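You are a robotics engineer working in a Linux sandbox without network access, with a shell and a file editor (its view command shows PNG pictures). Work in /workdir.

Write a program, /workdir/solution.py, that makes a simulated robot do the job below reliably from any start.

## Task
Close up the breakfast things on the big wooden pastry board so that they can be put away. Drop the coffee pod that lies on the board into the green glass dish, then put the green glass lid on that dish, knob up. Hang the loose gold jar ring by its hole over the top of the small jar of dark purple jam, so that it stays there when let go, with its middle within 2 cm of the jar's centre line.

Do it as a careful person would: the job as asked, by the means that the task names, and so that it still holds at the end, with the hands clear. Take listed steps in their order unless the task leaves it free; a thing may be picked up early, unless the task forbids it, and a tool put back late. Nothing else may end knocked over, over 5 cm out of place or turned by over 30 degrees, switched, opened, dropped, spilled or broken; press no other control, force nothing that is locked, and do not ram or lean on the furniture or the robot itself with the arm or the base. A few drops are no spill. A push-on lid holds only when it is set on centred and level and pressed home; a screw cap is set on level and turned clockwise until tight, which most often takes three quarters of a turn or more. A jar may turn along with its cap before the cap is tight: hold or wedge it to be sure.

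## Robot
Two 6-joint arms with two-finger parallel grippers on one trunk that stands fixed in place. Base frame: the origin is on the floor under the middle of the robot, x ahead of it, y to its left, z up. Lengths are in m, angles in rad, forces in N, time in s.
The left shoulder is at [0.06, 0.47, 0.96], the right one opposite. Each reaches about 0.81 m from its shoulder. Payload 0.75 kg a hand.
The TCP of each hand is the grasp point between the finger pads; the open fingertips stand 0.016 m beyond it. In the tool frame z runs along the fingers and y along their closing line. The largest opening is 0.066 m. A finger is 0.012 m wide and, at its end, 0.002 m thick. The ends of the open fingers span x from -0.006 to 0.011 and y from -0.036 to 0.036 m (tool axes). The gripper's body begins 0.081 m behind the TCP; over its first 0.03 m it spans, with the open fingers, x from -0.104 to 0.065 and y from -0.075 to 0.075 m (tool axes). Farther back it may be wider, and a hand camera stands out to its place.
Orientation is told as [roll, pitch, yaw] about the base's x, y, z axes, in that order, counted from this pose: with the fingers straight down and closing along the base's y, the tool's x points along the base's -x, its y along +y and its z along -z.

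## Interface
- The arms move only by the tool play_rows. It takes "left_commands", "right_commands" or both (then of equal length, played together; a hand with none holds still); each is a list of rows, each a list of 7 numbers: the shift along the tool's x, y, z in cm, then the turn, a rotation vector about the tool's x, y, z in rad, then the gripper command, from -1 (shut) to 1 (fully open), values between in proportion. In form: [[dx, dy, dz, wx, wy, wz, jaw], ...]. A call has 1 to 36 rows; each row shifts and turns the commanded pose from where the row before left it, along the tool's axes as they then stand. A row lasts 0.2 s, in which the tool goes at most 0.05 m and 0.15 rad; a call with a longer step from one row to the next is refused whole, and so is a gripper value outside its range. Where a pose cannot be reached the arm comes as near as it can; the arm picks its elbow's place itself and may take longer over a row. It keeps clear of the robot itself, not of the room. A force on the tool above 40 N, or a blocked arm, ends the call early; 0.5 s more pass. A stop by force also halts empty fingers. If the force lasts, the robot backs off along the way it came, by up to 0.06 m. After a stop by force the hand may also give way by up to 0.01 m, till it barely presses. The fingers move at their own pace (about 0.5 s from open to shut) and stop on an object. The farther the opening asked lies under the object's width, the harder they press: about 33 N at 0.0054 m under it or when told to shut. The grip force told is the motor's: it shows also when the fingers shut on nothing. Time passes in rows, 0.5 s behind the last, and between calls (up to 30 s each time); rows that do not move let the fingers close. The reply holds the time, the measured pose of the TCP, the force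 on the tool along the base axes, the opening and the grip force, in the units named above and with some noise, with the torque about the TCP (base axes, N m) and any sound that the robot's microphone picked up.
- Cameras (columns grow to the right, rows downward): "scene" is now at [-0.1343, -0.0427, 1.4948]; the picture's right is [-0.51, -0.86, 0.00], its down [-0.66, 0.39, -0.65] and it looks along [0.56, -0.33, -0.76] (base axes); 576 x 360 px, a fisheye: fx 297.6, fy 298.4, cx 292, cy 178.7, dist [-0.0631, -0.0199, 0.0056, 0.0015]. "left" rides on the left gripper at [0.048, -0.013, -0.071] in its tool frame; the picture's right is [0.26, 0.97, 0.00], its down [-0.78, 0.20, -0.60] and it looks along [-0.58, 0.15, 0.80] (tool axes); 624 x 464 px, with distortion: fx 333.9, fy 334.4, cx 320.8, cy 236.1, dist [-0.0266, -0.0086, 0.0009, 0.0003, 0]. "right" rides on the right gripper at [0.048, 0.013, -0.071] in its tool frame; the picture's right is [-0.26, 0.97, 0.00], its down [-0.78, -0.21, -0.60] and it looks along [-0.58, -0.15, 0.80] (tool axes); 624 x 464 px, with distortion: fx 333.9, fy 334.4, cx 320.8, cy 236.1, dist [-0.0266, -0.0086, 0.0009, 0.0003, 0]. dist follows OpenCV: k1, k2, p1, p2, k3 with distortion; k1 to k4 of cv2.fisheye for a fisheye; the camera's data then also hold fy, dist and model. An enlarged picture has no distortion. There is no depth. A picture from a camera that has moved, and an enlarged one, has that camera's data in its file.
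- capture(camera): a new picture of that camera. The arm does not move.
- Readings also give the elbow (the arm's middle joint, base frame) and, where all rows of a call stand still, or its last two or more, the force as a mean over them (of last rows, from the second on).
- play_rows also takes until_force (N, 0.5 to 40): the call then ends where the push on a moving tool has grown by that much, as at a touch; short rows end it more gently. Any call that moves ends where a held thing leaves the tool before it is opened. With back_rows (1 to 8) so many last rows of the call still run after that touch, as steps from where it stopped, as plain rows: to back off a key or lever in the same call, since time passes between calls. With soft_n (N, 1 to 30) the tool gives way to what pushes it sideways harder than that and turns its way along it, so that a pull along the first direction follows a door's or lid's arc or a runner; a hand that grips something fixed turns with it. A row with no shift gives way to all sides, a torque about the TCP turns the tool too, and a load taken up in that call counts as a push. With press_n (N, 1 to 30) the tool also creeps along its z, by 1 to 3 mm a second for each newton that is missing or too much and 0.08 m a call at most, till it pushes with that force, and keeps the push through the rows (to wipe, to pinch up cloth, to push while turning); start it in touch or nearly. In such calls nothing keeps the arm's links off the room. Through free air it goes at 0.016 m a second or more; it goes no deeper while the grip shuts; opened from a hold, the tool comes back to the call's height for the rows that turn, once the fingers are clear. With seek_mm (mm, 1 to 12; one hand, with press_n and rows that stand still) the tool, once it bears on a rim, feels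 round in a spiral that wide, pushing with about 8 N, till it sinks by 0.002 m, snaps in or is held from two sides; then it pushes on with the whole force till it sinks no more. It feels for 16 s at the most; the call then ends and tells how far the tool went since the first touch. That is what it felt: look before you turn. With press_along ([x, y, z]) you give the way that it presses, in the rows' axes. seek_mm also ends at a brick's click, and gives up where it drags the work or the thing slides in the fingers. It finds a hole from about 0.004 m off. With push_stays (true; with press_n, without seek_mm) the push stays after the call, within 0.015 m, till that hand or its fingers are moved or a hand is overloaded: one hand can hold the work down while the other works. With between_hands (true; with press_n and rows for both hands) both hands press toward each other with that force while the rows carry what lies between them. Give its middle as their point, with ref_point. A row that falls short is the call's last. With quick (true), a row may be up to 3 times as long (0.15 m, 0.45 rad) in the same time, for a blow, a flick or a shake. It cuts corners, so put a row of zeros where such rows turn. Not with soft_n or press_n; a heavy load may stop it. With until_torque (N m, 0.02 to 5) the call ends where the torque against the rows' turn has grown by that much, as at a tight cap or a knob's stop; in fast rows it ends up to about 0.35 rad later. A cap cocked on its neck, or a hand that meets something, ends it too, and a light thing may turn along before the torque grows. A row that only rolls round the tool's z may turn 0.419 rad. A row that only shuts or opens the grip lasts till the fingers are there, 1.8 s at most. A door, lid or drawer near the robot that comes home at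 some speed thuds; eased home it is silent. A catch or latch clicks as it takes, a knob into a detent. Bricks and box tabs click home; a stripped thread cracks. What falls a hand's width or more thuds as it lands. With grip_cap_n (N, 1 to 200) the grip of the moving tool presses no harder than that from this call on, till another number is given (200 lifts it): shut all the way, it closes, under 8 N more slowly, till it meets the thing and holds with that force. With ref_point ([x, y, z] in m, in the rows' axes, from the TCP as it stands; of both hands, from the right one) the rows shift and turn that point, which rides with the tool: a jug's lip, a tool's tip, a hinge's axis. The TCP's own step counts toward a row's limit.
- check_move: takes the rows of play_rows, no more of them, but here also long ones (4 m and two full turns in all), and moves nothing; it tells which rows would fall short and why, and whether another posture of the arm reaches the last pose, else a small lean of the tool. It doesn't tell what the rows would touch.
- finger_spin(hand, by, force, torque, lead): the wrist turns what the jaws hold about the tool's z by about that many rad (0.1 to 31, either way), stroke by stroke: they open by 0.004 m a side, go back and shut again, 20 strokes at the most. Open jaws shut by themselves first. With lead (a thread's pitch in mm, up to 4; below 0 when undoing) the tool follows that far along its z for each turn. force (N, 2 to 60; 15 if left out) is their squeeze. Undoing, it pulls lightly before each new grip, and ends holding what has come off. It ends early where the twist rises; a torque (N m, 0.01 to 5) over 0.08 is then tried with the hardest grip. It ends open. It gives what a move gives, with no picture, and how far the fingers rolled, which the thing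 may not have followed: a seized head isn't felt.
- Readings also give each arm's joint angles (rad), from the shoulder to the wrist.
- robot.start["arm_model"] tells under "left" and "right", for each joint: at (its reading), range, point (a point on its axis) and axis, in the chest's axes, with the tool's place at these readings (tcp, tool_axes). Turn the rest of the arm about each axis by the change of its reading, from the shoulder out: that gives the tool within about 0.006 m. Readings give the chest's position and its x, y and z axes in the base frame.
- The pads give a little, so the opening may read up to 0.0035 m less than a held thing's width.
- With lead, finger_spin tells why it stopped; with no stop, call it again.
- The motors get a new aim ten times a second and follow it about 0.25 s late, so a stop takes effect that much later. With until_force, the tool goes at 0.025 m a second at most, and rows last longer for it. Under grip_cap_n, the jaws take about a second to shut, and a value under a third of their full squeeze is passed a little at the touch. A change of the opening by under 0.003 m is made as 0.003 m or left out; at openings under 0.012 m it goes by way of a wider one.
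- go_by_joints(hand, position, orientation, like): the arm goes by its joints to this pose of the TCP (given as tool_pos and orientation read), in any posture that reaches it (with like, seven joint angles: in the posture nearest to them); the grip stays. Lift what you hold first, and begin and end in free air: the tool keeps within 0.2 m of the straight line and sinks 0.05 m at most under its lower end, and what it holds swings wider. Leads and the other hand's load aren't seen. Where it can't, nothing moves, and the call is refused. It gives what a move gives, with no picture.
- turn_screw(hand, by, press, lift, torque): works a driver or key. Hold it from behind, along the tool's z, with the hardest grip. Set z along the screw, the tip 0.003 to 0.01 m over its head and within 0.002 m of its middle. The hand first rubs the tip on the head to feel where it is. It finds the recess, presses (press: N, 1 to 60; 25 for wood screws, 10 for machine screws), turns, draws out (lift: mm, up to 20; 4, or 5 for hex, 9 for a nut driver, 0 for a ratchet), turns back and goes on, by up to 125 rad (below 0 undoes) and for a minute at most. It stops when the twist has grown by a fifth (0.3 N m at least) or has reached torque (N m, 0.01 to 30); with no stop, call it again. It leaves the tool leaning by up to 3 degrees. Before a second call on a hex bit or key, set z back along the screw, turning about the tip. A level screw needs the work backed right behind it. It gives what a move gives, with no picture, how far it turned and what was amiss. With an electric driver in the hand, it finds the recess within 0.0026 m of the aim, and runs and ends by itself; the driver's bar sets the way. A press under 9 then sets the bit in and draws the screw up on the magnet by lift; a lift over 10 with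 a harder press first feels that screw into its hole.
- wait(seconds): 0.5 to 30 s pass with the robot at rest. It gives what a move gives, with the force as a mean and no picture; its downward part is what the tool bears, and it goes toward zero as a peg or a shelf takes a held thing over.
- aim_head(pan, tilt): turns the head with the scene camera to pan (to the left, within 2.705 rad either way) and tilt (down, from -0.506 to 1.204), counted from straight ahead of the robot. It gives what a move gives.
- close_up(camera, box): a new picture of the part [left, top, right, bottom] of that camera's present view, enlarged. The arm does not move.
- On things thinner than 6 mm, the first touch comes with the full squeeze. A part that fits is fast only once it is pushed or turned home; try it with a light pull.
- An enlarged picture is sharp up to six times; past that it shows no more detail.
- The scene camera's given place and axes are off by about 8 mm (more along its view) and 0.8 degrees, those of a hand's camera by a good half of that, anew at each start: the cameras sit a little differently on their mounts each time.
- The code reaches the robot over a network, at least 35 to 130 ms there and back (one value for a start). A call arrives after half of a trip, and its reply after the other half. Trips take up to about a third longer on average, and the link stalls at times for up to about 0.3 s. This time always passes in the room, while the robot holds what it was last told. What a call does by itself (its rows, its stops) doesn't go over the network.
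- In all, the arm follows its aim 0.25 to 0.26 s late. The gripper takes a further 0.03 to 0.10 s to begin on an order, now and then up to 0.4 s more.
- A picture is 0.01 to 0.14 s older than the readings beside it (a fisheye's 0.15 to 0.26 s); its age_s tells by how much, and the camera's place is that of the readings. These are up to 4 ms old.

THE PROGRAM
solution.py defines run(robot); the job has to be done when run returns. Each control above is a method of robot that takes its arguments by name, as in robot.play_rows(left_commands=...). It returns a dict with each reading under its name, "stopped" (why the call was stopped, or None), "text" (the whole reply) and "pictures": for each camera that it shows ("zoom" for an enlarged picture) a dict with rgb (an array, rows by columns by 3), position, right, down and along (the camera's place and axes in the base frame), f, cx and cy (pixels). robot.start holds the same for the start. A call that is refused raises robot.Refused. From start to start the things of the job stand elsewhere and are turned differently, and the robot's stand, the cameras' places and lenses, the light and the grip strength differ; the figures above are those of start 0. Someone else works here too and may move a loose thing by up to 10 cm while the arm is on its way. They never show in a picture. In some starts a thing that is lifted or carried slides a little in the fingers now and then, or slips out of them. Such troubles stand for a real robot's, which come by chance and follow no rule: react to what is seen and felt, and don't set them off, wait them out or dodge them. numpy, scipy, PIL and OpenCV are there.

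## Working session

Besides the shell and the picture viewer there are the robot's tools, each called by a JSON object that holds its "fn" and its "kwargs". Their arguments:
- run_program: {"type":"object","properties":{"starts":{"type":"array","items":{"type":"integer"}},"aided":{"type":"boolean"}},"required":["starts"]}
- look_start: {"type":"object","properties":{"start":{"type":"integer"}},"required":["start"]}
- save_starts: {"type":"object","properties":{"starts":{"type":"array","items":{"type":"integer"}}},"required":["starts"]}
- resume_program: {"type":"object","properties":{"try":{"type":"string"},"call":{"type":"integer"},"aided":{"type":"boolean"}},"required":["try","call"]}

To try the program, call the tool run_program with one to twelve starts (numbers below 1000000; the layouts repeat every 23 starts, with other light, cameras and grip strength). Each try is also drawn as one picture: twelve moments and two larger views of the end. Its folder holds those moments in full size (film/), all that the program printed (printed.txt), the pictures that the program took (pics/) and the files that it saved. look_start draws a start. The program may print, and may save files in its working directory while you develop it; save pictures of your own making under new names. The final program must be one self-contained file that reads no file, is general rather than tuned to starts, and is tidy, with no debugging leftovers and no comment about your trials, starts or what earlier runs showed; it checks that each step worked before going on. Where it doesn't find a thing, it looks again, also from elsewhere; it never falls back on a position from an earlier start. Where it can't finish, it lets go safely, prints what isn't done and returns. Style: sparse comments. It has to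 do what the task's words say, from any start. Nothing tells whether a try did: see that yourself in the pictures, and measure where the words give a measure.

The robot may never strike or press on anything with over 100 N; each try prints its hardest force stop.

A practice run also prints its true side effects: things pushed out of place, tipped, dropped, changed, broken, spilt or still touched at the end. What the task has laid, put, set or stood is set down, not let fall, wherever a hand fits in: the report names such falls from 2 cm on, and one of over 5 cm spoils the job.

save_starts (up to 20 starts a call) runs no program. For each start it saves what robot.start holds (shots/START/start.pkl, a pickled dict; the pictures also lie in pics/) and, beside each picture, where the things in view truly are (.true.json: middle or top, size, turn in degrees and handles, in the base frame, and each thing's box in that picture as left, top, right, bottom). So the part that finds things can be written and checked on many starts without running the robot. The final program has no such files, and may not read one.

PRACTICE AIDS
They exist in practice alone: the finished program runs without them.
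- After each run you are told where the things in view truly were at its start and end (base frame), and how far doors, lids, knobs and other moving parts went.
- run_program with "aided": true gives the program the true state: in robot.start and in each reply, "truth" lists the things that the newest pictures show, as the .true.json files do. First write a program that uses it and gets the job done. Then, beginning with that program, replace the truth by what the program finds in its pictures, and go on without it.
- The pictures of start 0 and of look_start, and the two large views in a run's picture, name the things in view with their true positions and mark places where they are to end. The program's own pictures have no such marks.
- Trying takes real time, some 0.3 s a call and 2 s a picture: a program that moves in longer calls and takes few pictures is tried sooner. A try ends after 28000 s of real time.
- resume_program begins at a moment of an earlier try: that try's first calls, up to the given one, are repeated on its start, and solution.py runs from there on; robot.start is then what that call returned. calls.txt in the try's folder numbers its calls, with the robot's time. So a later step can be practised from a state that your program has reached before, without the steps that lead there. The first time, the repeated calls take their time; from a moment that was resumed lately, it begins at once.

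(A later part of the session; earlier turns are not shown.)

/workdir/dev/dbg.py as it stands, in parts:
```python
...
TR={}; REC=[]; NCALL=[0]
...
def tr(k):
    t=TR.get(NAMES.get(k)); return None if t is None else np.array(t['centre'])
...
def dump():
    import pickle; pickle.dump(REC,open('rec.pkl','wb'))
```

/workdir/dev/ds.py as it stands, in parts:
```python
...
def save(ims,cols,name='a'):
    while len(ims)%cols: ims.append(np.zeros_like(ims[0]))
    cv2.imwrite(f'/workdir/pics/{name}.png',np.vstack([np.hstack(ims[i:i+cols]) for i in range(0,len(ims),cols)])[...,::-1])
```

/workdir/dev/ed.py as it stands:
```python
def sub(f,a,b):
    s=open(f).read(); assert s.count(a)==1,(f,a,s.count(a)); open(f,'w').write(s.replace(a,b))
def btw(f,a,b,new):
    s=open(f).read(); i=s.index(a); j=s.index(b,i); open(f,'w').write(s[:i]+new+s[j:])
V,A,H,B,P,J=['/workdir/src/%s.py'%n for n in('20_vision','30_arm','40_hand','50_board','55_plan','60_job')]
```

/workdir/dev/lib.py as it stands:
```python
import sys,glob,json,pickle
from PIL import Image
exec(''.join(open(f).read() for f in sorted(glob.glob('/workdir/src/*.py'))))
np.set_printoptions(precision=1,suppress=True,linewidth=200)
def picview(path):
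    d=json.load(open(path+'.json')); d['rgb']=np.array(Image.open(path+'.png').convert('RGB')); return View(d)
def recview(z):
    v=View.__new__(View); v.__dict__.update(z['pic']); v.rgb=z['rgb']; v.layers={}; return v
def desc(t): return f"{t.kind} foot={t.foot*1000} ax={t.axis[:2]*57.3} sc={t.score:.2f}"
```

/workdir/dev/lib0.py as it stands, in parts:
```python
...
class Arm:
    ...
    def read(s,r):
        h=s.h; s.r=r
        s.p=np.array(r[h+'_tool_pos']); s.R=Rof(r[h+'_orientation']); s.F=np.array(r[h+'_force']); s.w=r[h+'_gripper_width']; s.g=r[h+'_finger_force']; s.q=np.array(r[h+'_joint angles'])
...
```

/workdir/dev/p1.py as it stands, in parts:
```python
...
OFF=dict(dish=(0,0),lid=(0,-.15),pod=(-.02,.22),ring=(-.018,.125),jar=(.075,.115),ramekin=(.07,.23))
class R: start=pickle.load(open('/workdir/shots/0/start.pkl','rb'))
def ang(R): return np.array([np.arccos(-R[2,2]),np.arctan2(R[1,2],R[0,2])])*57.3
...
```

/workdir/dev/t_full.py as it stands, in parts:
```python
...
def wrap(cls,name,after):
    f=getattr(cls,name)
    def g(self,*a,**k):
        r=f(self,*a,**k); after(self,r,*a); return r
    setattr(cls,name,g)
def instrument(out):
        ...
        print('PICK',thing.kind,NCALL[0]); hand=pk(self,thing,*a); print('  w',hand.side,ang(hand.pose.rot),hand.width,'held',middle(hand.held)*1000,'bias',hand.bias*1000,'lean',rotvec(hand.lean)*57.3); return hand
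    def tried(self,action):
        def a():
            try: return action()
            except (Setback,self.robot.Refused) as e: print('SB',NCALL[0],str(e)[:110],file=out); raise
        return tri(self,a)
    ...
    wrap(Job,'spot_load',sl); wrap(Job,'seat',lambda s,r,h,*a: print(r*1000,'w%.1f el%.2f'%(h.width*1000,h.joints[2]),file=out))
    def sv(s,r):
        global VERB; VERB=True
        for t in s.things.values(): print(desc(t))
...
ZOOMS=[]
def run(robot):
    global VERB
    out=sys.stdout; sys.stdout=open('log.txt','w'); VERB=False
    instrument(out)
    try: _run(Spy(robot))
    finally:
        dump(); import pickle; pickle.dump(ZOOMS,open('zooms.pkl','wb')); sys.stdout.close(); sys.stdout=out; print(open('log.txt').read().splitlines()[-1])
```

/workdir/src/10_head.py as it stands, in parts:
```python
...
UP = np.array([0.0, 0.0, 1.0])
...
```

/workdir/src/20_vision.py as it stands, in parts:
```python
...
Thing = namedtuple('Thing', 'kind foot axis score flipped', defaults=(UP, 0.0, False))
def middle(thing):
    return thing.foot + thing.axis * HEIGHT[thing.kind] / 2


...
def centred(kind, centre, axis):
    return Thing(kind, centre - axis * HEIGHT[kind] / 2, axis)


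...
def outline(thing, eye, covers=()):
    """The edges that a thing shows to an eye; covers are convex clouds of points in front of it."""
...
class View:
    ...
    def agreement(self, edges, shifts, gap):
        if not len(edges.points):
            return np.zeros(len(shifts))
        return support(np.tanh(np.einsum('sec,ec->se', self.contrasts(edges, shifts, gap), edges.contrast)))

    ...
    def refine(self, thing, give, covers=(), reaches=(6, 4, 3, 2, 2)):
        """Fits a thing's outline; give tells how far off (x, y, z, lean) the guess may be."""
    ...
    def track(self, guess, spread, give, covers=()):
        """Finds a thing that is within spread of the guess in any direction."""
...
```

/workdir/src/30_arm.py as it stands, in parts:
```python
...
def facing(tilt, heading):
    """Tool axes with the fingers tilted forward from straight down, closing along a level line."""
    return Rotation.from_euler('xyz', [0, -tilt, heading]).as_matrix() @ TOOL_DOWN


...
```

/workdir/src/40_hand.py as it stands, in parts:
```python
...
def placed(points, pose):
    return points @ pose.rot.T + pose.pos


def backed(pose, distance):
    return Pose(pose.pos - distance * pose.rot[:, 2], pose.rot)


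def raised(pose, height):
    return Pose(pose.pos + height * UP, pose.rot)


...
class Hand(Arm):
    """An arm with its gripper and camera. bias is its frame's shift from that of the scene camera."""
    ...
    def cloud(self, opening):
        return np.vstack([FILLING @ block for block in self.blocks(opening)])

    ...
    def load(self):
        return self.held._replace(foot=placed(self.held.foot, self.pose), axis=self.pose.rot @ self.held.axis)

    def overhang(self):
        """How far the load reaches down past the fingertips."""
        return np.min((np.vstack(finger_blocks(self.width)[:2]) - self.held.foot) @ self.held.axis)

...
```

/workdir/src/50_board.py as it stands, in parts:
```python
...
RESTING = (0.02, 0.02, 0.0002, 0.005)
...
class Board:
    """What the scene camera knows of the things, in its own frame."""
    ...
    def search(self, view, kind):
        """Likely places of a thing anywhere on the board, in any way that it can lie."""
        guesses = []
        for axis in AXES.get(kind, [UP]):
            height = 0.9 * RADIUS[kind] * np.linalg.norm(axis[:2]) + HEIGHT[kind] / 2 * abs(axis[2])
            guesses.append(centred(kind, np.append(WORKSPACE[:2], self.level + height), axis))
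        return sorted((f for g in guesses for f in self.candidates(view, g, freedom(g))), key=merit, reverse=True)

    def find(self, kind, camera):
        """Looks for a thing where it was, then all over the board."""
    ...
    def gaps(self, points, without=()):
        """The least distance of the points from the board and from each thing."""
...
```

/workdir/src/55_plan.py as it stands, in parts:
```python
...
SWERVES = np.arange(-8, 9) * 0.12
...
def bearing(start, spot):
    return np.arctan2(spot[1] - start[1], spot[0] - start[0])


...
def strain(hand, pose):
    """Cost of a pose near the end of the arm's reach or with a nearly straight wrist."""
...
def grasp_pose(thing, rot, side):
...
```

{"fn": "run_program", "kwargs": {"starts": [1,2,5,6,8,16], "aided": true}}

```text
start 1: the program ran to its end; ended at 155 s after 164 calls; force stops 0; side effects: jar band was dropped, not set down; picture: runs/067_start1/film.png
truly, at the start (base frame, m): coffee pod middle [0.421, 0.135, 0.956], turned 0.0 degrees; candy dish middle [0.441, -0.085, 0.967], turned 0.0 degrees; candy dish lid middle [0.441, -0.235, 0.983], turned 0.0 degrees; jar ring middle [0.423, 0.04, 0.942], turned 0.0 degrees; preserve jar middle [0.516, 0.03, 0.98], turned 0.0 degrees; ramekin middle [0.511, 0.145, 0.957], turned 0.0 degrees
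truly, at the end (base frame, m): candy dish middle [0.441, -0.085, 0.967], turned 0.0 degrees; candy dish lid middle [0.445, -0.083, 1.049], turned 40.0 degrees; jar ring middle [0.505, -0.033, 0.964], turned -87.0 degrees; preserve jar middle [0.516, 0.03, 0.98], turned 0.0 degrees; ramekin middle [0.511, 0.145, 0.957], turned 0.0 degrees
truly, parts that move: island top drawer slides from 0 (shut) to 410 (open) mm: 0 at the start, 0 to 0 on the way, 0 at the end
    0 scene dish mid=[459.8 -82.2 960.7] ax=[ 0.2 -0.1] sc=0.78 d [-2.7  0.1  2.1]
    1 scene lid mid=[ 441.3 -229.5  991.1] ax=[-0.2 -0.1] sc=0.67 d [-4.6  1.3  4. ]
    2 scene pod mid=[413.9 140.1 967.7] ax=[ 0.1 -0. ] sc=0.86 d [-7.7 -1.9  7.2]
    3 scene ring mid=[414.6  45.5 953.9] ax=[-0.  0.] sc=0.78 d [-9.5 -1.3  8.8]
    4 scene jar mid=[510.4  36.9 991.2] ax=[-0.  0.] sc=0.75 d [-13.9  -0.7  10.4]
    5 scene ramekin mid=[506.6 152.1 966.9] ax=[-0.1  0. ] sc=0.70 d [-13.9  -4.1  11.9]
    6 hand  pod mid=[421.3 142.4 952.8] ax=[2.8 0.5] sc=0.80 d [  6.9   2.2 -14.4]
    7 hand  pod mid=[424.7 142.4 954.9] ax=[0.1 0.1] sc=0.86 d [-0.4 -0.6 -0.1]
    8 hand  pod mid=[425.1 142.3 954.5] ax=[ 0. -0.] sc=0.80 d [ 0.4 -0.1 -0.5]
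    9 hand  pod mid=[423.5 142.7 972.3] ax=[ 1.  -0.9] sc=0.68 d [ 2.8  1.3 -0.8]
    10 hand  pod mid=[ 441.4  -69.7 1030.7] ax=[0.1 0.9] sc=0.66 d [-0.5  1.1  0.8]
    11 scene pod mid=[ 429.4  -68.3 1042.4] ax=[0.5 2. ] sc=0.90 d [-1.5  3.7 -0.7]
    12 hand  lid mid=[ 442.5 -234.1  980.7] ax=[ 1.1 -1.8] sc=0.63 d [  4.   -5.8 -13.4]
    13 hand  lid mid=[ 443.7 -237.8  983.2] ax=[0.  0.1] sc=0.71 d [-0.6 -0.8  2.2]
    14 hand  lid mid=[ 443.3 -237.9  983.5] ax=[ 0.1 -0. ] sc=0.76 d [-0.4 -0.2  0.3]
    15 hand  lid mid=[ 442.2 -243.6  996.2] ax=[1.2 0.8] sc=0.65 d [-0.8 -0.5  0.4]
    16 hand  lid mid=[ 445.4  -86.2 1068.7] ax=[-0.1  0.1] sc=0.59 d [ 1.4  2.1 -0.7]
    17 scene lid mid=[ 437.8  -79.6 1074.7] ax=[-0.3 -0.5] sc=0.70 d [-2.3 -2.8 -5.1]
    18 hand  ring mid=[429.   47.8 938.4] ax=[-0.3 -0.2] sc=0.82 d [ 1.7  3.7 -3.2]
    19 hand  ring mid=[428.3  47.4 939. ] ax=[0.  0.1] sc=0.84 d [-0.3 -0.2  0.6]
    20 hand  ring mid=[428.2  47.3 939. ] ax=[ 0.1 -0.1] sc=0.83 d [-0.2 -0.1  0.1]
    21 hand  ring mid=[416.4  59.1 960.1] ax=[1.6 0.5] sc=0.73 d [-3.2  0.5  1.2]
    22 scene jar mid=[510.6  34.6 991.5] ax=[-1.5  0.1] sc=0.79 d [ 0.2 -2.3  0.2]
    23 scene jar mid=[510.5  37.3 991. ] ax=[-0.2 -0. ] sc=0.79 d [ 0.1  0.4 -0.2]
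    24 hand  ring mid=[ 524.    38.6 1066. ] ax=[-0.1 -0.4] sc=0.71 d [-0.1  0.8  0.1]
    25 scene ring mid=[ 519.1   40.6 1072.7] ax=[-3.6 -6.2] sc=0.62 d [ 8.1  3.8 -7.5]
Setback: DROP
Setback: there is no room to take the ring
Setback: there is no room to take the ring
Setback: there is no room to take the ring
Setback: there is no room to take the ring
Setback: there is no room to take the ring
Not done: ring onto jar

start 2: the program ran to its end; ended at 248 s after 193 calls; force stops 0; side effects: none; picture: runs/067_start2/film.png
truly, at the start (base frame, m): coffee pod middle [0.38, 0.135, 0.956], turned 0.0 degrees; candy dish middle [0.4, -0.085, 0.967], turned 0.0 degrees; candy dish lid middle [0.4, -0.235, 0.983], turned 0.0 degrees; jar ring middle [0.382, 0.04, 0.942], turned 0.0 degrees; preserve jar middle [0.475, 0.03, 0.98], turned 0.0 degrees; ramekin middle [0.47, 0.145, 0.957], turned 0.0 degrees
truly, at the end (base frame, m): candy dish middle [0.4, -0.085, 0.967], turned 0.0 degrees; candy dish lid middle [0.4, -0.084, 1.049], turned 35.0 degrees; jar ring middle [0.474, 0.029, 1.004], turned -142.0 degrees; preserve jar middle [0.475, 0.03, 0.98], turned -8.0 degrees; ramekin middle [0.47, 0.145, 0.957], turned 0.0 degrees
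4.7] sc=0.61 d [-0.6  0.2  0.1]
    11 scene pod mid=[ 388.8  -85.7 1045.4] ax=[0.4 4.8] sc=0.78 d [-1.3 -2.2 13.8]
    12 hand  lid mid=[ 400.9 -231.6  988.1] ax=[-0.1 -0.7] sc=0.63 d [12.2  1.6  8.2]
    13 hand  lid mid=[ 400.3 -232.2  987.6] ax=[-0.1 -0.1] sc=0.73 d [-0.5  0.4 -0.1]
    14 hand  lid mid=[ 399.7 -232.1  987.5] ax=[ 0.1 -0. ] sc=0.78 d [-0.5  0.2 -0.1]
    15 hand  lid mid=[ 398.  -238.3  998. ] ax=[1.3 0.4] sc=0.68 d [-0.6 -0.8  0.6]
    16 hand  lid mid=[ 405.7  -79.6 1069.9] ax=[0.1 0.3] sc=0.61 d [ 1.3  1.7 -1.1]
    17 scene lid mid=[ 399.9  -82.  1058.9] ax=[-0.5 -0.8] sc=0.70 d [ 5.5 -1.4 -3.4]
    18 hand  ring mid=[376.2  37.3 937.7] ax=[-0.5 -0.2] sc=0.78 d [-5.7 -1.7  6.2]
    19 hand  ring mid=[376.5  37.7 938.7] ax=[0. 0.] sc=0.83 d [0.9 0.7 0.8]
    20 hand  ring mid=[376.6  37.7 938.4] ax=[0.1 0. ] sc=0.84 d [ 0.1 -0.1 -0.2]
    21 hand  ring mid=[382.1  36.1 957.8] ax=[-0.2  1. ] sc=0.86 d [ 4.5 -6.4  0.7]
    22 scene jar mid=[464.3  33.8 975.8] ax=[-0.5  1.9] sc=0.77 d [-0.7  2.3 -1.1]
    23 scene jar mid=[465.1  32.1 976.8] ax=[0.1 0.1] sc=0.78 d [ 0.1  0.6 -0.2]
    24 hand  ring mid=[ 470.    29.4 1065.2] ax=[-0.5 -0.4] sc=0.74 d [-0.9  1.4 -0. ]
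    25 scene ring mid=[ 461.8   29.7 1067.1] ax=[-1.2  0.3] sc=0.73 d [-1.7 -4.2  1.3]
Setback: DROP
    26 hand  ring mid=[396.7  21.6 945.2] ax=[-1.  -0.2] sc=0.84 d [ 3.2 -4.9  7.9]
    27 hand  ring mid=[396.1  22.  945.2] ax=[-0.1 -0.1] sc=0.86 d [0.6 0.7 0.2]
    28 hand  ring mid=[396.4  22.1 945. ] ax=[-0.1 -0. ] sc=0.85 d [ 0.4  0.2 -0.2]
    29 hand  ring mid=[384.8  33.8 964.7] ax=[-0.1 -1.2] sc=0.86 d [-3.   1.9 -0.3]
    30 scene jar mid=[465.4  30.3 977.8] ax=[-0.2  0.1] sc=0.76 d [ 0.4 -1.3  0.9]
    31 scene jar mid=[465.3  32.  976.8] ax=[ 0. -0.] sc=0.77 d [ 0.3  0.4 -0.1]
    32 hand  ring mid=[ 475.7   26.1 1072. ] ax=[-0.1  0. ] sc=0.85 d [ 0.7 -0.7 -0.4]
    33 scene ring mid=[ 464.1   27.9 1073.7] ax=[-0.9 -1. ] sc=0.84 d [-1.2 -3.1  7.8]
    34 scene ring mid=[ 464.    27.6 1073.5] ax=[-1. -1.] sc=0.84 d [-0.8 -0.4  0.4]
    35 scene ring mid=[ 466.2   27.6 1072.5] ax=[-0.8  0.7] sc=0.79 d [ 2.1 -0.  -0.9]
    36 scene ring mid=[ 466.8   31.8 1044.5] ax=[-1.2 -0.7] sc=0.77 d [ 0.9  0.3 -0.5]
    37 scene ring mid=[ 466.8   31.6 1045. ] ax=[0.2 0.4] sc=0.79 d [ 0.6 -0.1  0.1]
    38 scene ring mid=[ 466.9   31.2 1024.4] ax=[0.1 0.5] sc=0.77 d [ 0.9  1.2 -1.1]
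    39 scene ring mid=[ 466.7   31.  1024.9] ax=[-0.1 -0.2] sc=0.73 d [ 0.6 -0.1 -0.2]
Done.

start 5: the program ran to its end; ended at 246 s after 232 calls; force stops 0; side effects: none; picture: runs/067_start5/film.png
truly, at the start (base frame, m): coffee pod middle [0.38, 0.185, 0.956], turned 0.0 degrees; candy dish middle [0.4, -0.035, 0.967], turned 0.0 degrees; candy dish lid middle [0.4, -0.185, 0.983], turned 0.0 degrees; jar ring middle [0.382, 0.09, 0.942], turned 0.0 degrees; preserve jar middle [0.475, 0.08, 0.98], turned 0.0 degrees; ramekin middle [0.47, 0.195, 0.957], turned 0.0 degrees
truly, at the end (base frame, m): candy dish middle [0.4, -0.035, 0.967], turned 0.0 degrees; candy dish lid middle [0.399, -0.035, 1.049], turned 40.0 degrees; jar ring middle [0.5, 0.002, 0.942], turned -48.0 degrees; preserve jar middle [0.475, 0.08, 0.98], turned 0.0 degrees; ramekin middle [0.47, 0.195, 0.957], turned 0.0 degrees
truly, parts that move: island top drawer slides from 0 (shut) to 410 (open) mm: 0 at the start, 0 to 0 on the way, 0 at the end
mid=[ 397.9  -29.5 1015. ] ax=[-3.8 -7.1] sc=0.40 d [-0.8  2.3 -0.6]
    12 hand  pod mid=[ 400.1  -33.  1022. ] ax=[-4.7 -0.4] sc=0.48 d [-0.5 -0.5  0.2]
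    13 scene pod mid=[ 405.2  -39.1 1030.4] ax=[-0.7 -0.7] sc=0.74 d [-5.9  0.2  5.1]
    14 hand  lid mid=[ 405.4 -184.2  975.9] ax=[0.1 1.6] sc=0.59 d [ -4.7   5.3 -11.6]
    15 hand  lid mid=[ 404.3 -182.8  978.9] ax=[ 0.1 -0. ] sc=0.66 d [-1.2 -1.2  2. ]
    16 hand  lid mid=[ 402.9 -183.7  979.8] ax=[ 0.2 -0. ] sc=0.72 d [-1.4 -0.8  0.9]
    17 hand  lid mid=[ 402.7 -190.   990.9] ax=[0.6 0.5] sc=0.71 d [-0.3 -0.5  0.2]
    18 hand  lid mid=[ 407.   -31.9 1063.8] ax=[-0.3  0.7] sc=0.59 d [-0.1  1.  -0.3]
    19 scene lid mid=[ 421.2  -38.5 1067.7] ax=[-1.4 -0.3] sc=0.62 d [ 8.2 -0.1 -4.7]
    20 hand  ring mid=[380.   90.4 942.5] ax=[-0.9 -0.1] sc=0.72 d [-4.9 -0.9  3.4]
    21 hand  ring mid=[379.7  90.5 941.8] ax=[ 0.  -0.1] sc=0.79 d [ 0.8  0.3 -0.8]
    22 hand  ring mid=[380.1  90.9 942. ] ax=[ 0.1 -0. ] sc=0.85 d [0.4 0.4 0.2]
    23 hand  ring mid=[386.7  89.3 959.5] ax=[ 0.4 -0.2] sc=0.92 d [ 6.4 -6.4  0.1]
    24 scene jar mid=[484.7  80.7 982.6] ax=[0.5 0.2] sc=0.78 d [-1.2  5.9 -1.9]
    25 scene jar mid=[485.8  75.  984.5] ax=[0.1 0. ] sc=0.79 d [-0.2  0.2 -0. ]
    26 hand  ring mid=[ 475.7   80.3 1069.8] ax=[-0.4 -0.1] sc=0.86 d [ 0.3 -0.1 -0.4]
    27 scene ring mid=[ 485.3   75.4 1075.1] ax=[-2.5  0.6] sc=0.74 d [-1.5  0.7  0.7]
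Setback: DROP
    28 scene jar mid=[487.1  72.2 984.6] ax=[-2.4 -0.8] sc=0.64 d [ 1.2 -2.6  0. ]
    29 scene jar mid=[485.6  75.9 985. ] ax=[ 0.3 -0.5] sc=0.66 d [-0.4  1.1  0.5]
Setback: there is no room to take the ring
    30 scene jar mid=[485.8  75.6 984.8] ax=[-0.  -0.1] sc=0.64 d [-0.1  0.9  0.3]
    31 scene jar mid=[485.7  74.9 984.6] ax=[ 0.1 -0. ] sc=0.65 d [-0.2  0.1  0. ]
Setback: there is no room to take the ring
    32 scene jar mid=[485.6  75.1 984.6] ax=[-0.   0.1] sc=0.64 d [-0.3  0.4  0. ]
    33 scene jar mid=[485.9  74.7 984.5] ax=[-0.1  0.1] sc=0.64 d [-0.  -0.1 -0.1]
Setback: there is no room to take the ring
    34 scene jar mid=[486.4  75.8 985.3] ax=[-0.3 -0.3] sc=0.66 d [0.5 1.  0.8]
    35 scene jar mid=[485.6  74.2 984.2] ax=[0.3 0. ] sc=0.66 d [-0.4 -0.6 -0.3]
Setback: there is no room to take the ring
    36 scene jar mid=[486.1  73.9 983.9] ax=[-0.3  0.5] sc=0.63 d [ 0.2 -0.8 -0.7]
    37 scene jar mid=[486.2  75.  984.6] ax=[-0.4 -0.1] sc=0.64 d [0.2 0.3 0.1]
Setback: there is no room to take the ring
Not done: ring onto jar

start 6: the program ran to its end; ended at 152 s after 168 calls; force stops 0; side effects: none; picture: runs/067_start6/film.png
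truly, at the start (base frame, m): coffee pod middle [0.389, 0.235, 0.956], turned 0.0 degrees; candy dish middle [0.409, 0.015, 0.967], turned 0.0 degrees; candy dish lid middle [0.409, -0.135, 0.983], turned 0.0 degrees; jar ring middle [0.391, 0.14, 0.942], turned 0.0 degrees; preserve jar middle [0.484, 0.13, 0.98], turned 0.0 degrees; ramekin middle [0.479, 0.245, 0.957], turned 0.0 degrees
truly, at the end (base frame, m): candy dish middle [0.409, 0.015, 0.967], turned 0.0 degrees; candy dish lid middle [0.41, 0.017, 1.049], turned 38.0 degrees; jar ring middle [0.448, 0.084, 0.967], turned -40.0 degrees; preserve jar middle [0.484, 0.13, 0.98], turned 0.0 degrees; ramekin middle [0.479, 0.245, 0.957], turned 0.0 degrees
truly, parts that move: island top drawer slides from 0 (shut) to 410 (open) mm: 0 at the start, 0 to 0 on the way, 0 at the end
[ 419.5 -127.9  977.2] ax=[-0.  -0.2] sc=0.72 d [-1.9  0.1  1.3]
    2 scene pod mid=[398.3 241.  958. ] ax=[ 0.1 -0. ] sc=0.79 d [-4.1 -1.6  3.3]
    3 scene ring mid=[396.9 146.7 944. ] ax=[ 0. -0.] sc=0.80 d [-7.8 -2.3  7.8]
    4 scene jar mid=[331.9 128.2 976.1] ax=[0.1 0. ] sc=0.57 d [-10.1  -3.2  10.8]
    5 scene jar mid=[494.5 136.1 978.5] ax=[ 0. -0.] sc=0.73 d [-5.8 -1.5  4.2]
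    6 scene ramekin mid=[490.8 251.8 956.7] ax=[-0.  -0.1] sc=0.63 d [-7.  -3.6  6.7]
    7 hand  pod mid=[390.8 238.  953.3] ax=[-1.  -3.7] sc=0.68 d [-9.6 -4.  -2.4]
    8 hand  pod mid=[389.9 230.9 956.4] ax=[-0.3 -0.1] sc=0.70 d [ 0.4 -2.4  1.6]
    9 hand  pod mid=[388.5 230.  955.9] ax=[-0.3  0. ] sc=0.80 d [-1.2 -0.8 -0.5]
    10 hand  pod mid=[384.5 228.4 974.2] ax=[-0.5 -0. ] sc=0.84 d [ 0.6 -0.2 -0.3]
    11 hand  pod mid=[ 405.2   11.  1011.5] ax=[-4.2 -7. ] sc=0.42 d [ 0.7 -0.1  1.8]
    12 hand  pod mid=[ 405.6   10.8 1013.9] ax=[-3. -7.] sc=0.48 d [0.3 0.8 0.4]
    13 scene pod mid=[ 411.9   19.7 1020.5] ax=[-0.8 -7.8] sc=0.79 d [-5.2 -2.6  6.7]
    14 hand  lid mid=[ 409.3 -129.9  986.7] ax=[-0.1 -1.1] sc=0.66 d [-4.9 -3.2  4.1]
    15 hand  lid mid=[ 407.6 -131.8  986.8] ax=[ 0.1 -0. ] sc=0.74 d [-1.6 -0.6  0.8]
    16 hand  lid mid=[ 407.8 -131.5  986.7] ax=[0.  0.1] sc=0.70 d [ 0.1  0.3 -0.2]
    17 hand  lid mid=[ 407.7 -136.4  999.9] ax=[0.4 0.5] sc=0.66 d [ 0.1  0.3 -0.2]
    18 hand  lid mid=[ 411.5   18.1 1070.2] ax=[-0.2  1.1] sc=0.55 d [-0.4  1.2 -0.8]
    19 scene lid mid=[ 423.7   20.2 1064. ] ax=[-0.5 -1.2] sc=0.67 d [ 6.1 -2.7 -2.2]
    20 hand  ring mid=[388.7 136.4 939.5] ax=[-0.9 -0.4] sc=0.75 d [-3.1 -1.9  3.6]
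    21 hand  ring mid=[386.7 134.5 939.6] ax=[-0.1  0. ] sc=0.80 d [-0.8 -1.3 -0.2]
    22 hand  ring mid=[385.9 134.1 939.7] ax=[-0.1  0.2] sc=0.83 d [-0.7 -0.5  0.1]
    23 hand  ring mid=[377.2 149.5 958. ] ax=[-0.4  0.8] sc=0.86 d [-0.9  3.7 -0.7]
    24 scene jar mid=[493.1 137.2 979.1] ax=[-0.1  1.2] sc=0.77 d [ 0.1  1.5 -0.6]
    25 scene jar mid=[493.1 134.8 979.9] ax=[-0.   0.1] sc=0.79 d [ 0.1 -1.   0.3]
    26 hand  ring mid=[ 480.9  123.  1063.7] ax=[-2.9  2.1] sc=0.84 d [-0.3 -0.2 -2. ]
    27 scene ring mid=[ 488.2  133.3 1068. ] ax=[-4.1  1.8] sc=0.81 d [-5.4 -2.5  2.2]
Setback: DROP
Setback: there is no room to take the ring
Setback: there is no room to take the ring
Setback: there is no room to take the ring
Setback: there is no room to take the ring
Setback: there is no room to take the ring
Not done: ring onto jar

start 8: the program ran to its end; ended at 274 s after 233 calls; force stops 0; side effects: none; picture: runs/067_start8/film.png
truly, at the start (base frame, m): coffee pod middle [0.457, 0.235, 0.956], turned 0.0 degrees; candy dish middle [0.477, 0.015, 0.967], turned 0.0 degrees; candy dish lid middle [0.477, -0.135, 0.983], turned 0.0 degrees; jar ring middle [0.459, 0.14, 0.942], turned 0.0 degrees; preserve jar middle [0.552, 0.13, 0.98], turned 0.0 degrees; ramekin middle [0.547, 0.245, 0.957], turned 0.0 degrees
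truly, at the end (base frame, m): coffee pod middle [0.483, 0.006, 0.963], turned -45.0 degrees; candy dish middle [0.477, 0.015, 0.967], turned 0.0 degrees; candy dish lid middle [0.481, 0.016, 1.049], turned 18.0 degrees; jar ring middle [0.553, 0.131, 1.004], turned 124.0 degrees; preserve jar middle [0.554, 0.13, 0.98], turned -1.0 degrees; ramekin middle [0.547, 0.245, 0.957], turned 0.0 degrees
truly, parts that move: island top drawer slides from 0 (shut) to 410 (open) mm: 0 at the start, 0 to 0 on the way, 0 at the end
4 hand  lid mid=[ 437.5 -157.2  967.9] ax=[ 0.  -0.1] sc=0.38 d [-1.7  3.  -9.9]
Setback: the fingers missed the lid
    15 hand  lid mid=[ 530.  -101.6  983.9] ax=[-1.9  3.4] sc=0.52 d [38.2 27.5 11.5]
    16 hand  lid mid=[530.1 -98.8 984.5] ax=[-0.2  0.1] sc=0.66 d [ 2.5 -1.5 -0.5]
    17 hand  lid mid=[529.2 -99.8 984.9] ax=[-0. -0.] sc=0.75 d [-0.7 -1.1  0.4]
    18 hand  lid mid=[ 529.4 -104.8  997.7] ax=[0.9 0.1] sc=0.67 d [-0.5  0.   0.1]
    19 hand  lid mid=[ 480.6   18.5 1068.6] ax=[-4.1 -1.4] sc=0.60 d [ 1.3 -0.8 -0.6]
    20 scene lid mid=[ 481.1   16.9 1051.6] ax=[-3.  -1.1] sc=0.61 d [ 7.5  1.9 -2.9]
    21 hand  ring mid=[458.9 138.9 943.8] ax=[-0.5 -0.2] sc=0.77 d [-7.7 -2.1  5.4]
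    22 hand  ring mid=[457.9 138.5 944.1] ax=[-0.   0.1] sc=0.85 d [-0.4 -0.1  0.1]
    23 hand  ring mid=[457.9 138.7 944.3] ax=[0.1 0.1] sc=0.86 d [0.  0.2 0.2]
    24 hand  ring mid=[468.6 137.1 965.7] ax=[-2.8  3.1] sc=0.88 d [11.  -7.6  1.8]
    25 scene jar mid=[549.4 127.2 969.8] ax=[-0.9  0.2] sc=0.76 d [ 0.2 -5.9  1.9]
    26 scene jar mid=[549.7 131.7 968.3] ax=[-0.3  0.2] sc=0.75 d [ 0.5 -1.4  0.4]
    27 hand  ring mid=[ 553.1  126.6 1073.8] ax=[-0.7 -0.2] sc=0.86 d [-0.   0.2 -0.1]
    28 scene ring mid=[ 547.6  130.2 1061.4] ax=[ 0.1 -0.5] sc=0.78 d [-1.8 -3.   1.7]
Setback: DROP
    29 hand  ring mid=[442.2 140.7 943.9] ax=[-0.4  0.7] sc=0.82 d [-0.9 -3.5  1.3]
    30 hand  ring mid=[442.  142.2 943.5] ax=[-0.  -0.1] sc=0.83 d [0.3 0.6 0.4]
    31 hand  ring mid=[441.5 142.2 944.3] ax=[-0.1 -0. ] sc=0.82 d [-0.5  0.1  0.7]
    32 hand  ring mid=[440.3 152.8 964.6] ax=[-1.5 -2. ] sc=0.83 d [ 7.1 -0.7  1.2]
    33 scene jar mid=[549.9 132.2 968.3] ax=[-0.3 -0. ] sc=0.75 d [ 0.7 -1.   0.4]
    34 scene jar mid=[549.7 132.6 968. ] ax=[-0.  0.] sc=0.75 d [ 0.5 -0.5  0.1]
    35 hand  ring mid=[ 554.1  125.4 1070. ] ax=[0.5 0.2] sc=0.87 d [ 0.8 -1.3 -0.5]
    36 scene ring mid=[ 549.4  128.5 1056.7] ax=[ 1.5 -0.6] sc=0.81 d [-1.  -2.9  0.8]
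    37 scene ring mid=[ 549.9  128.8 1056.6] ax=[ 1.5 -0.6] sc=0.82 d [0.3 0.2 0.1]
    38 scene ring mid=[ 552.4  133.9 1051.5] ax=[ 2.4 -1.1] sc=0.59 d [ 2.5  5.1 -5.1]
    39 scene ring mid=[ 548.5  132.  1034.5] ax=[-0.9 -0. ] sc=0.77 d [-0.  -0.4  0.3]
    40 scene ring mid=[ 548.3  133.5 1035.1] ax=[-1.   1.4] sc=0.63 d [-0.3  1.4  0.8]
    41 scene ring mid=[ 550.5  134.5 1017.3] ax=[0.8 0.3] sc=0.86 d [-0.5 -0.2 -0.2]
    42 scene ring mid=[ 551.   136.4 1016.2] ax=[ 1.9 -0.1] sc=0.71 d [ 0.3  1.8 -1. ]
Done.

start 16: the program ran to its end; ended at 270 s after 232 calls; force stops 0; side effects: none; picture: runs/067_start16/film.png
truly, at the start (base frame, m): coffee pod middle [0.463, 0.185, 0.956], turned 0.0 degrees; candy dish middle [0.483, -0.035, 0.967], turned 0.0 degrees; candy dish lid middle [0.483, -0.185, 0.983], turned 0.0 degrees; jar ring middle [0.465, 0.09, 0.942], turned 0.0 degrees; preserve jar middle [0.558, 0.08, 0.98], turned 0.0 degrees; ramekin middle [0.553, 0.195, 0.957], turned 0.0 degrees
truly, at the end (base frame, m): candy dish middle [0.483, -0.035, 0.967], turned 0.0 degrees; candy dish lid middle [0.482, -0.035, 1.049], turned 32.0 degrees; jar ring middle [0.6, -0.073, 0.942], turned 92.0 degrees; preserve jar middle [0.558, 0.08, 0.98], turned 0.0 degrees; ramekin middle [0.553, 0.195, 0.957], turned 0.0 degrees
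truly, parts that move: island top drawer slides from 0 (shut) to 410 (open) mm: 0 at the start, 0 to 0 on the way, 0 at the end
.3  7.3]
    4 scene jar mid=[559.7  78.  975.3] ax=[0.1 0. ] sc=0.74 d [-3.2 -0.2  1.8]
    5 scene ramekin mid=[557.5 193.9 950.5] ax=[0.1 0.1] sc=0.64 d [-3.3 -1.8  2.8]
    6 hand  pod mid=[462.8 179.5 959.4] ax=[-1.8 -2.1] sc=0.71 d [-2.4 -4.2  7.6]
    7 hand  pod mid=[460.9 175.8 959.4] ax=[-0.2 -0. ] sc=0.81 d [ 0.  -1.4  0.3]
    8 hand  pod mid=[460.4 175.1 959.1] ax=[-0.1 -0. ] sc=0.80 d [-0.3 -0.7 -0.2]
    9 hand  pod mid=[455.6 176.1 976.3] ax=[0.6 0. ] sc=0.77 d [ 0.9  1.1 -0.7]
    10 hand  pod mid=[ 477.8  -44.4 1042.3] ax=[-3.3  6.2] sc=0.53 d [-1.1  0.6  0.2]
    11 scene pod mid=[ 474.8  -39.7 1049.9] ax=[-1.6  8. ] sc=0.87 d [-7.6 -3.4 14.9]
    12 hand  lid mid=[ 483.1 -184.9  983.1] ax=[0.2 0.4] sc=0.67 d [0.3 2.6 4.3]
    13 hand  lid mid=[ 483.1 -184.2  983.2] ax=[ 0. -0.] sc=0.74 d [-0.3  0.2 -0.3]
    14 hand  lid mid=[ 482.3 -184.7  983.3] ax=[0.  0.1] sc=0.71 d [-0.8 -0.4  0. ]
    15 hand  lid mid=[ 483.1 -191.5  994.5] ax=[0.6 0.1] sc=0.67 d [ 1.9 -0.8 -0.8]
    16 hand  lid mid=[ 487.5  -32.9 1066.8] ax=[0.6 0.4] sc=0.64 d [ 0.5  0.2 -0.5]
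    17 scene lid mid=[ 491.2  -34.8 1061.5] ax=[ 0.2 -0.2] sc=0.71 d [ 3.8  1.2 -0.9]
    18 hand  ring mid=[456.8  81.2 935.6] ax=[-2.6  3.4] sc=0.69 d [-9.2 -3.   4.2]
    19 hand  ring mid=[453.5  81.2 934.7] ax=[ 0.1 -0. ] sc=0.63 d [-0.3 -3.9  2.8]
    20 hand  ring mid=[454.4  80.4 937.3] ax=[0.1 0. ] sc=0.65 d [ 0.9 -0.8  2.6]
    21 hand  ring mid=[458.4  79.3 958.4] ax=[-0.7  5.7] sc=0.63 d [ 5.7 -5.8  3.1]
    22 scene jar mid=[556.6  72.7 977.5] ax=[-0.   1.2] sc=0.77 d [-2.1 -5.1  1.6]
    23 scene jar mid=[558.9  77.  976.1] ax=[-0.1  0.2] sc=0.77 d [ 0.3 -0.8  0.3]
    24 hand  ring mid=[ 547.7   70.3 1062.5] ax=[-2.  -1.4] sc=0.66 d [ 1.1 -0.6 -1.2]
    25 scene ring mid=[ 552.    74.6 1062.3] ax=[-2.8  0.2] sc=0.60 d [-5.9 -2.9 -1.9]
Setback: DROP
    26 hand  ring mid=[663.9 101.3 964.1] ax=[0.3 0.1] sc=0.20 d [ 3.  15.5 25.1]
Setback: the ring is not where it was
    27 hand  ring mid=[665.6  90.3 960.9] ax=[-0.3  1.5] sc=0.22 d [ 4.7  4.6 22. ]
Setback: the ring is not where it was
    28 hand  ring mid=[667.4  94.1 960.7] ax=[-0.6  1. ] sc=0.21 d [ 6.6  8.4 21.8]
Setback: the ring is not where it was
    29 hand  ring mid=[668.   62.3 960.4] ax=[-0.4  0. ] sc=0.22 d [  7.2 -23.4  21.5]
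Setback: the ring is not where it was
    30 hand  ring mid=[663.2  61.4 960.3] ax=[-0.7 -0.8] sc=0.23 d [  2.4 -24.3  21.4]
Setback: the ring is not where it was
Not done: ring onto jar
```

```bash
cd /workdir; python3 - <<'E'
exec(open('/workdir/dev/ed.py').read())
D='/workdir/dev/t_full.py'
sub(D,"def tried(self,action):","def tried(self,action,*args):"); sub(D,"try: return action()","try: return action(*args)")
sub(D,"    def sv(s,r):","""    def ch(s,r,h):
        if h.held.kind=='ring': print('o%.1f'%(1000*h.overhang()),end=' ',file=out)
    wrap(Job,'check_hold',ch)
    def fd(s,r,k,cam):
        if k=='ring' and (not r or cam is not s or s.things[k].flipped or s.things[k].axis[2]<0.99):
            t=s.things.get(k); print('FIND',getattr(cam,'side','scene'),r and f"{((middle(t)-middle(s.things['jar']))*1000).round()} {np.arccos(t.axis[2])*57.3:.0f} {t.flipped} {t.score:.2f}",tr(k) is not None and f"{((tr(k)-tr('jar'))*1000).round()} {TR['jar ring']['tilt']}",file=out)
    wrap(Board,'find',fd)
    def sv(s,r):""")
sub(D,"import pickle; pickle.dump(ZOOMS,open('zooms.pkl','wb')); ","")
E
grep -n "lid" runs/067_start8/printed.txt | head -5; cat > /tmp/feas.py <<'E'
exec(open('/workdir/dev/lib.py').read())
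class R: start=pickle.load(open('/workdir/shots/0/start.pkl','rb'))
hands=[Hand(R,'left'),Hand(R,'right')]
try: L=pickle.load(open('/tmp/land.pkl','rb'))
except:
    L=[]
    for f in sorted(glob.glob('runs/066*/drops.pkl')):
        for r in pickle.load(open(f,'rb')):
            if not 10<r['truth']['jar ring']['tilt']<170: continue
            b=Board(None); b.things={k:Thing(*t) for k,t in r['things'].items() if k not in('ring','pod')}; b.level=r['level']
            v=recview(r['over']); near=recview(r['near'])
            class C:
                def zoom(s,spot,rad): return near if rad<0.2 and np.linalg.norm(spot-r['c'])<0.06 else v
            if b.find('ring',C()): L.append((f[-11],{k:tuple(t) for k,t in b.things.items()},b.level))
    pickle.dump(L,open('/tmp/land.pkl','wb'))
for n,T,lev in L:
    b=Board(None); b.things={k:Thing(*t) for k,t in T.items()}; b.level=lev; ring=b.things['ring']
    print(n,(middle(ring)-b.things['jar'].foot)*1000,ring.axis.round(2)*100)
    for op in (0.036,0.028):
      for h in hands[:1]:
        res=[]; cloud=h.cloud(op)
        for t in np.radians(np.arange(10,77,6)):
          for sw in SWERVES:
            rot=facing(t,bearing(h.shoulder,ring.foot)+sw); p=grasp_pose(ring,rot,1)
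            lw=abs(ring.axis@np.cross(UP,rot[:,1]))
            if strain(h,raised(p,0.015))>10 or lw>0.4: continue
            g=b.gaps(np.vstack([placed(cloud, backed(p, d)) for d in (0, 0.02, 0.045, 0.075)]))
            res.append((min(v for k,v in g.items() if k!='ring'),np.degrees(t),sw,lw,{k[0]:round(v*1000) for k,v in g.items() if v<0.01}))
        print('   ',op,h.side,['%.0f t%.0f s%.2f l%.2f %s'%(r[0]*1000,*r[1:]) for r in sorted(res,key=lambda r:-r[0])[:1]])
E
python3 /tmp/feas.py
```

```text
2:    1 scene lid mid=[ 471.4 -132.   968.2] ax=[ 0.1 -0.2] sc=0.64 d [-0.9 -0.2  0.1]
13:    12 hand  lid mid=[ 445.5 -154.3  983.3] ax=[-0.6 -0.7] sc=0.44 d [-23.2 -22.5  12.5]
14:    13 hand  lid mid=[ 439.3 -160.2  977.9] ax=[-0. -0.] sc=0.39 d [-5.5 -5.1 -5.2]
15:    14 hand  lid mid=[ 437.5 -157.2  967.9] ax=[ 0.  -0.1] sc=0.38 d [-1.7  3.  -9.9]
16:Setback: the fingers missed the lid
1 [-30.7 -45.8  33.3] [-53.  70.  47.]
    0.036 left []
    0.028 left []
2 [-11.5 -40.3  33.3] [ 2. 95. 32.]
    0.036 left ["-22 t28 s0.48 l0.36 {'d': -1, 'j': -2, 'l': -22, 'r': 8}"]
    0.028 left ["-18 t28 s0.48 l0.36 {'d': -4, 'j': 1, 'l': -18, 'r': 7}"]
6 [  6.3 -54.1  33.3] [-25. -91.  34.]
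    0.036 left ["-13 t76 s0.12 l0.30 {'b': -1, 'd': -6, 'j': -13, 'l': -13, 'r': -2}"]
    0.028 left ["-9 t76 s0.12 l0.30 {'b': -1, 'd': -6, 'j': -9, 'l': -9, 'r': -3}"]
7 [ 15.7 -67.2  33.3] [-52. -85.   1.]
    0.036 left ["-17 t40 s0.24 l0.05 {'d': -2, 'j': -17, 'l': -15, 'r': 5}"]
    0.028 left ["-13 t40 s0.24 l0.05 {'d': -1, 'j': -13, 'l': -12, 'r': 6}"]
8 [-43.6  -8.9  33.5] [-93. -36.   4.]
    0.036 left ["6 t70 s-0.24 l0.31 {'b': 9, 'j': 6, 'r': -2}"]
    0.028 left ["7 t70 s-0.24 l0.31 {'b': 9, 'j': 7, 'r': -3}"]
```

```bash
cd /workdir; cat > /tmp/sl.py <<'E'
exec(open('/workdir/dev/lib.py').read())
S={}
for d in sorted(glob.glob('/workdir/runs/05[0-9]*')+glob.glob('/workdir/runs/06[0127]*')):
    try: R=pickle.load(open(d+'/rec.pkl','rb'))
    except: continue
    for z in R:
        if tuple(z['give'][:3])==(0.015,0.015,0.015) and z['pic']['dist'] is not None:
            g,f=Thing(*z['guess']),Thing(*z['found']); e=np.linalg.norm(middle(f)-middle(g))*1000
            S.setdefault((g.kind,z['spread']),[]).append((f.score,e,d[-11:]))
for k,v in sorted(S.items()):
    print(k,len(v),'low',['%.2f/%.0f %s'%x for x in sorted(v)[:5]],'far',['%.2f/%.0f'%x[:2] for x in sorted(v,key=lambda x:-x[1])[:7]])
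E
python3 /tmp/sl.py; ls runs/067_start8/pics | grep png | sed -n 28,40p | tr '\n' ' '
```

```text
('lid', 0.009) 56 low ['0.37/7 061_start35', '0.37/3 058_start12', '0.41/6 058_start12', '0.42/4 061_start58', '0.42/2 061_start58'] far ['0.47/11', '0.43/9', '0.42/8', '0.37/7', '0.61/7', '0.41/6', '0.44/6']
('lid', 0.03) 28 low ['0.38/20 061_start35', '0.38/6 058_start12', '0.39/6 053_start12', '0.40/5 053_start12', '0.46/17 061_start58'] far ['0.68/27', '0.66/24', '0.70/21', '0.71/21', '0.38/20', '0.60/18', '0.70/18']
('pod', 0.009) 52 low ['0.50/3 061_start19', '0.51/2 058_start19', '0.52/2 053_start19', '0.60/3 053_start12', '0.62/3 058_start12'] far ['0.79/13', '0.72/10', '0.74/4', '0.70/3', '0.72/3', '0.50/3', '0.62/3']
('pod', 0.03) 26 low ['0.50/26 058_start11', '0.55/11 /053_start3', '0.56/12 /057_start3', '0.66/18 /057_start8', '0.67/11 /050_start6'] far ['0.50/26', '0.71/23', '0.71/23', '0.71/22', '0.78/22', '0.76/19', '0.66/18']
('ring', 0.009) 52 low ['0.64/5 058_start12', '0.66/4 058_start11', '0.69/7 053_start12', '0.71/3 058_start11', '0.72/4 053_start12'] far ['0.69/7', '0.64/5', '0.66/4', '0.72/4', '0.71/3', '0.72/3', '0.72/2']
('ring', 0.03) 26 low ['0.70/7 058_start11', '0.72/13 058_start12', '0.73/5 /058_start5', '0.73/3 /053_start6', '0.73/13 053_start12'] far ['0.84/17', '0.78/17', '0.83/16', '0.77/15', '0.72/13', '0.73/13', '0.80/12']
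059_zoom.png 060_zoom.png 061_zoom.png 062_zoom.png 063_zoom.png 064_zoom.png 065_zoom.png 066_zoom.png 067_zoom.png 068_zoom.png 069_zoom.png 073_zoom.png 074_right.png 
```

```bash
cd /workdir; python3 - <<'E'
from PIL import Image
W=Image.new('RGB',(1100,320))
x=0
for s,w in (('069_zoom',320),('073_zoom',320),('074_right',430)):
    W.paste(Image.open(f'runs/067_start8/pics/{s}.png').convert('RGB').resize((w,320)),(x,0)); x+=w
W.save('/tmp/m.png')
E
```

```text
(no output)
```

View /tmp/m.png

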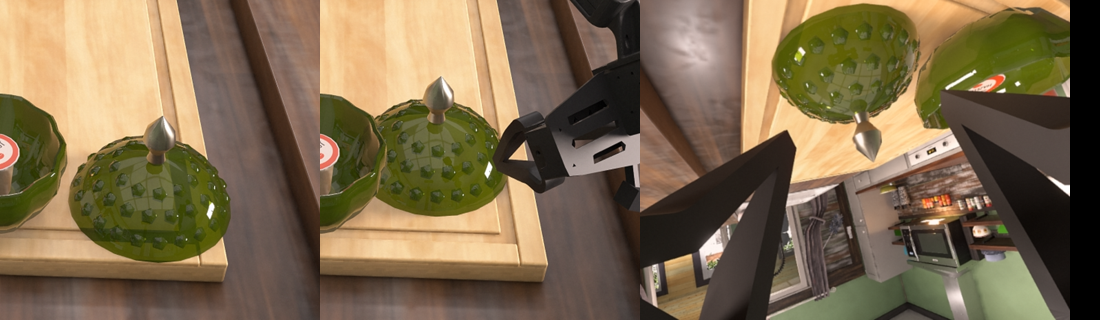

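```bash
cd /workdir; python3 - <<'E'
import re,glob,numpy as np
S={}
for f in glob.glob('runs/05*/log.txt')+glob.glob('runs/06*/log.txt'):
    for l in open(f):
        if l.startswith('   expect'):
            w=l.split(); sc=float(re.search(r'sc=([\d.]+)',l).group(1)); d=np.linalg.norm([float(x) for x in l[l.rindex('[')+1:l.rindex(']')].split()])
            S.setdefault(w[2],[]).append((sc,d))
for k,v in S.items(): print(k,len(v),' '.join('%.2f/%.0f'%x for x in sorted(v)[:9]),'max d',sorted(round(x[1]) for x in v)[-6:])
exec(open('/workdir/dev/lib.py').read())
a,b=picview('runs/067_start8/pics/069_zoom'),picview('runs/067_start8/pics/073_zoom')
t=a.track(centred('lid',np.array([.4714,-.132,.968]),UP),0.01,(.02,.02,.02,.005)); print(desc(t)); print(desc(b.refine(t,RESTING)))
for v in a,b: print(v.agreement(outline(t,v.eye),np.zeros((1,3)),0.005)*100)
E
```

```text
pod 46 0.56/1 0.61/1 0.67/0 0.67/2 0.68/0 0.68/0 0.69/0 0.69/0 0.69/0 max d [1, 1, 1, 1, 2, 2]
dish 106 0.70/0 0.71/0 0.72/0 0.72/0 0.72/1 0.72/1 0.73/0 0.73/0 0.73/1 max d [1, 1, 1, 1, 1, 1]
lid 65 0.14/4 0.15/5 0.16/4 0.16/8 0.18/3 0.22/7 0.48/0 0.50/0 0.53/0 max d [3, 4, 4, 5, 7, 8]
ring 56 0.61/0 0.62/0 0.64/0 0.65/0 0.65/0 0.66/0 0.66/0 0.67/0 0.67/0 max d [0, 0, 0, 0, 0, 1]
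jar 52 0.03/10 0.69/0 0.69/0 0.69/0 0.69/0 0.69/0 0.69/0 0.69/0 0.70/0 max d [0, 0, 0, 0, 0, 10]
lid foot=[ 470.9 -131.9  919.4] ax=[ 0.1 -0.1] sc=0.63
lid foot=[ 468.7 -130.8  919.4] ax=[ 0.1 -0.1] sc=0.19
[70.3]
[-26.]
```

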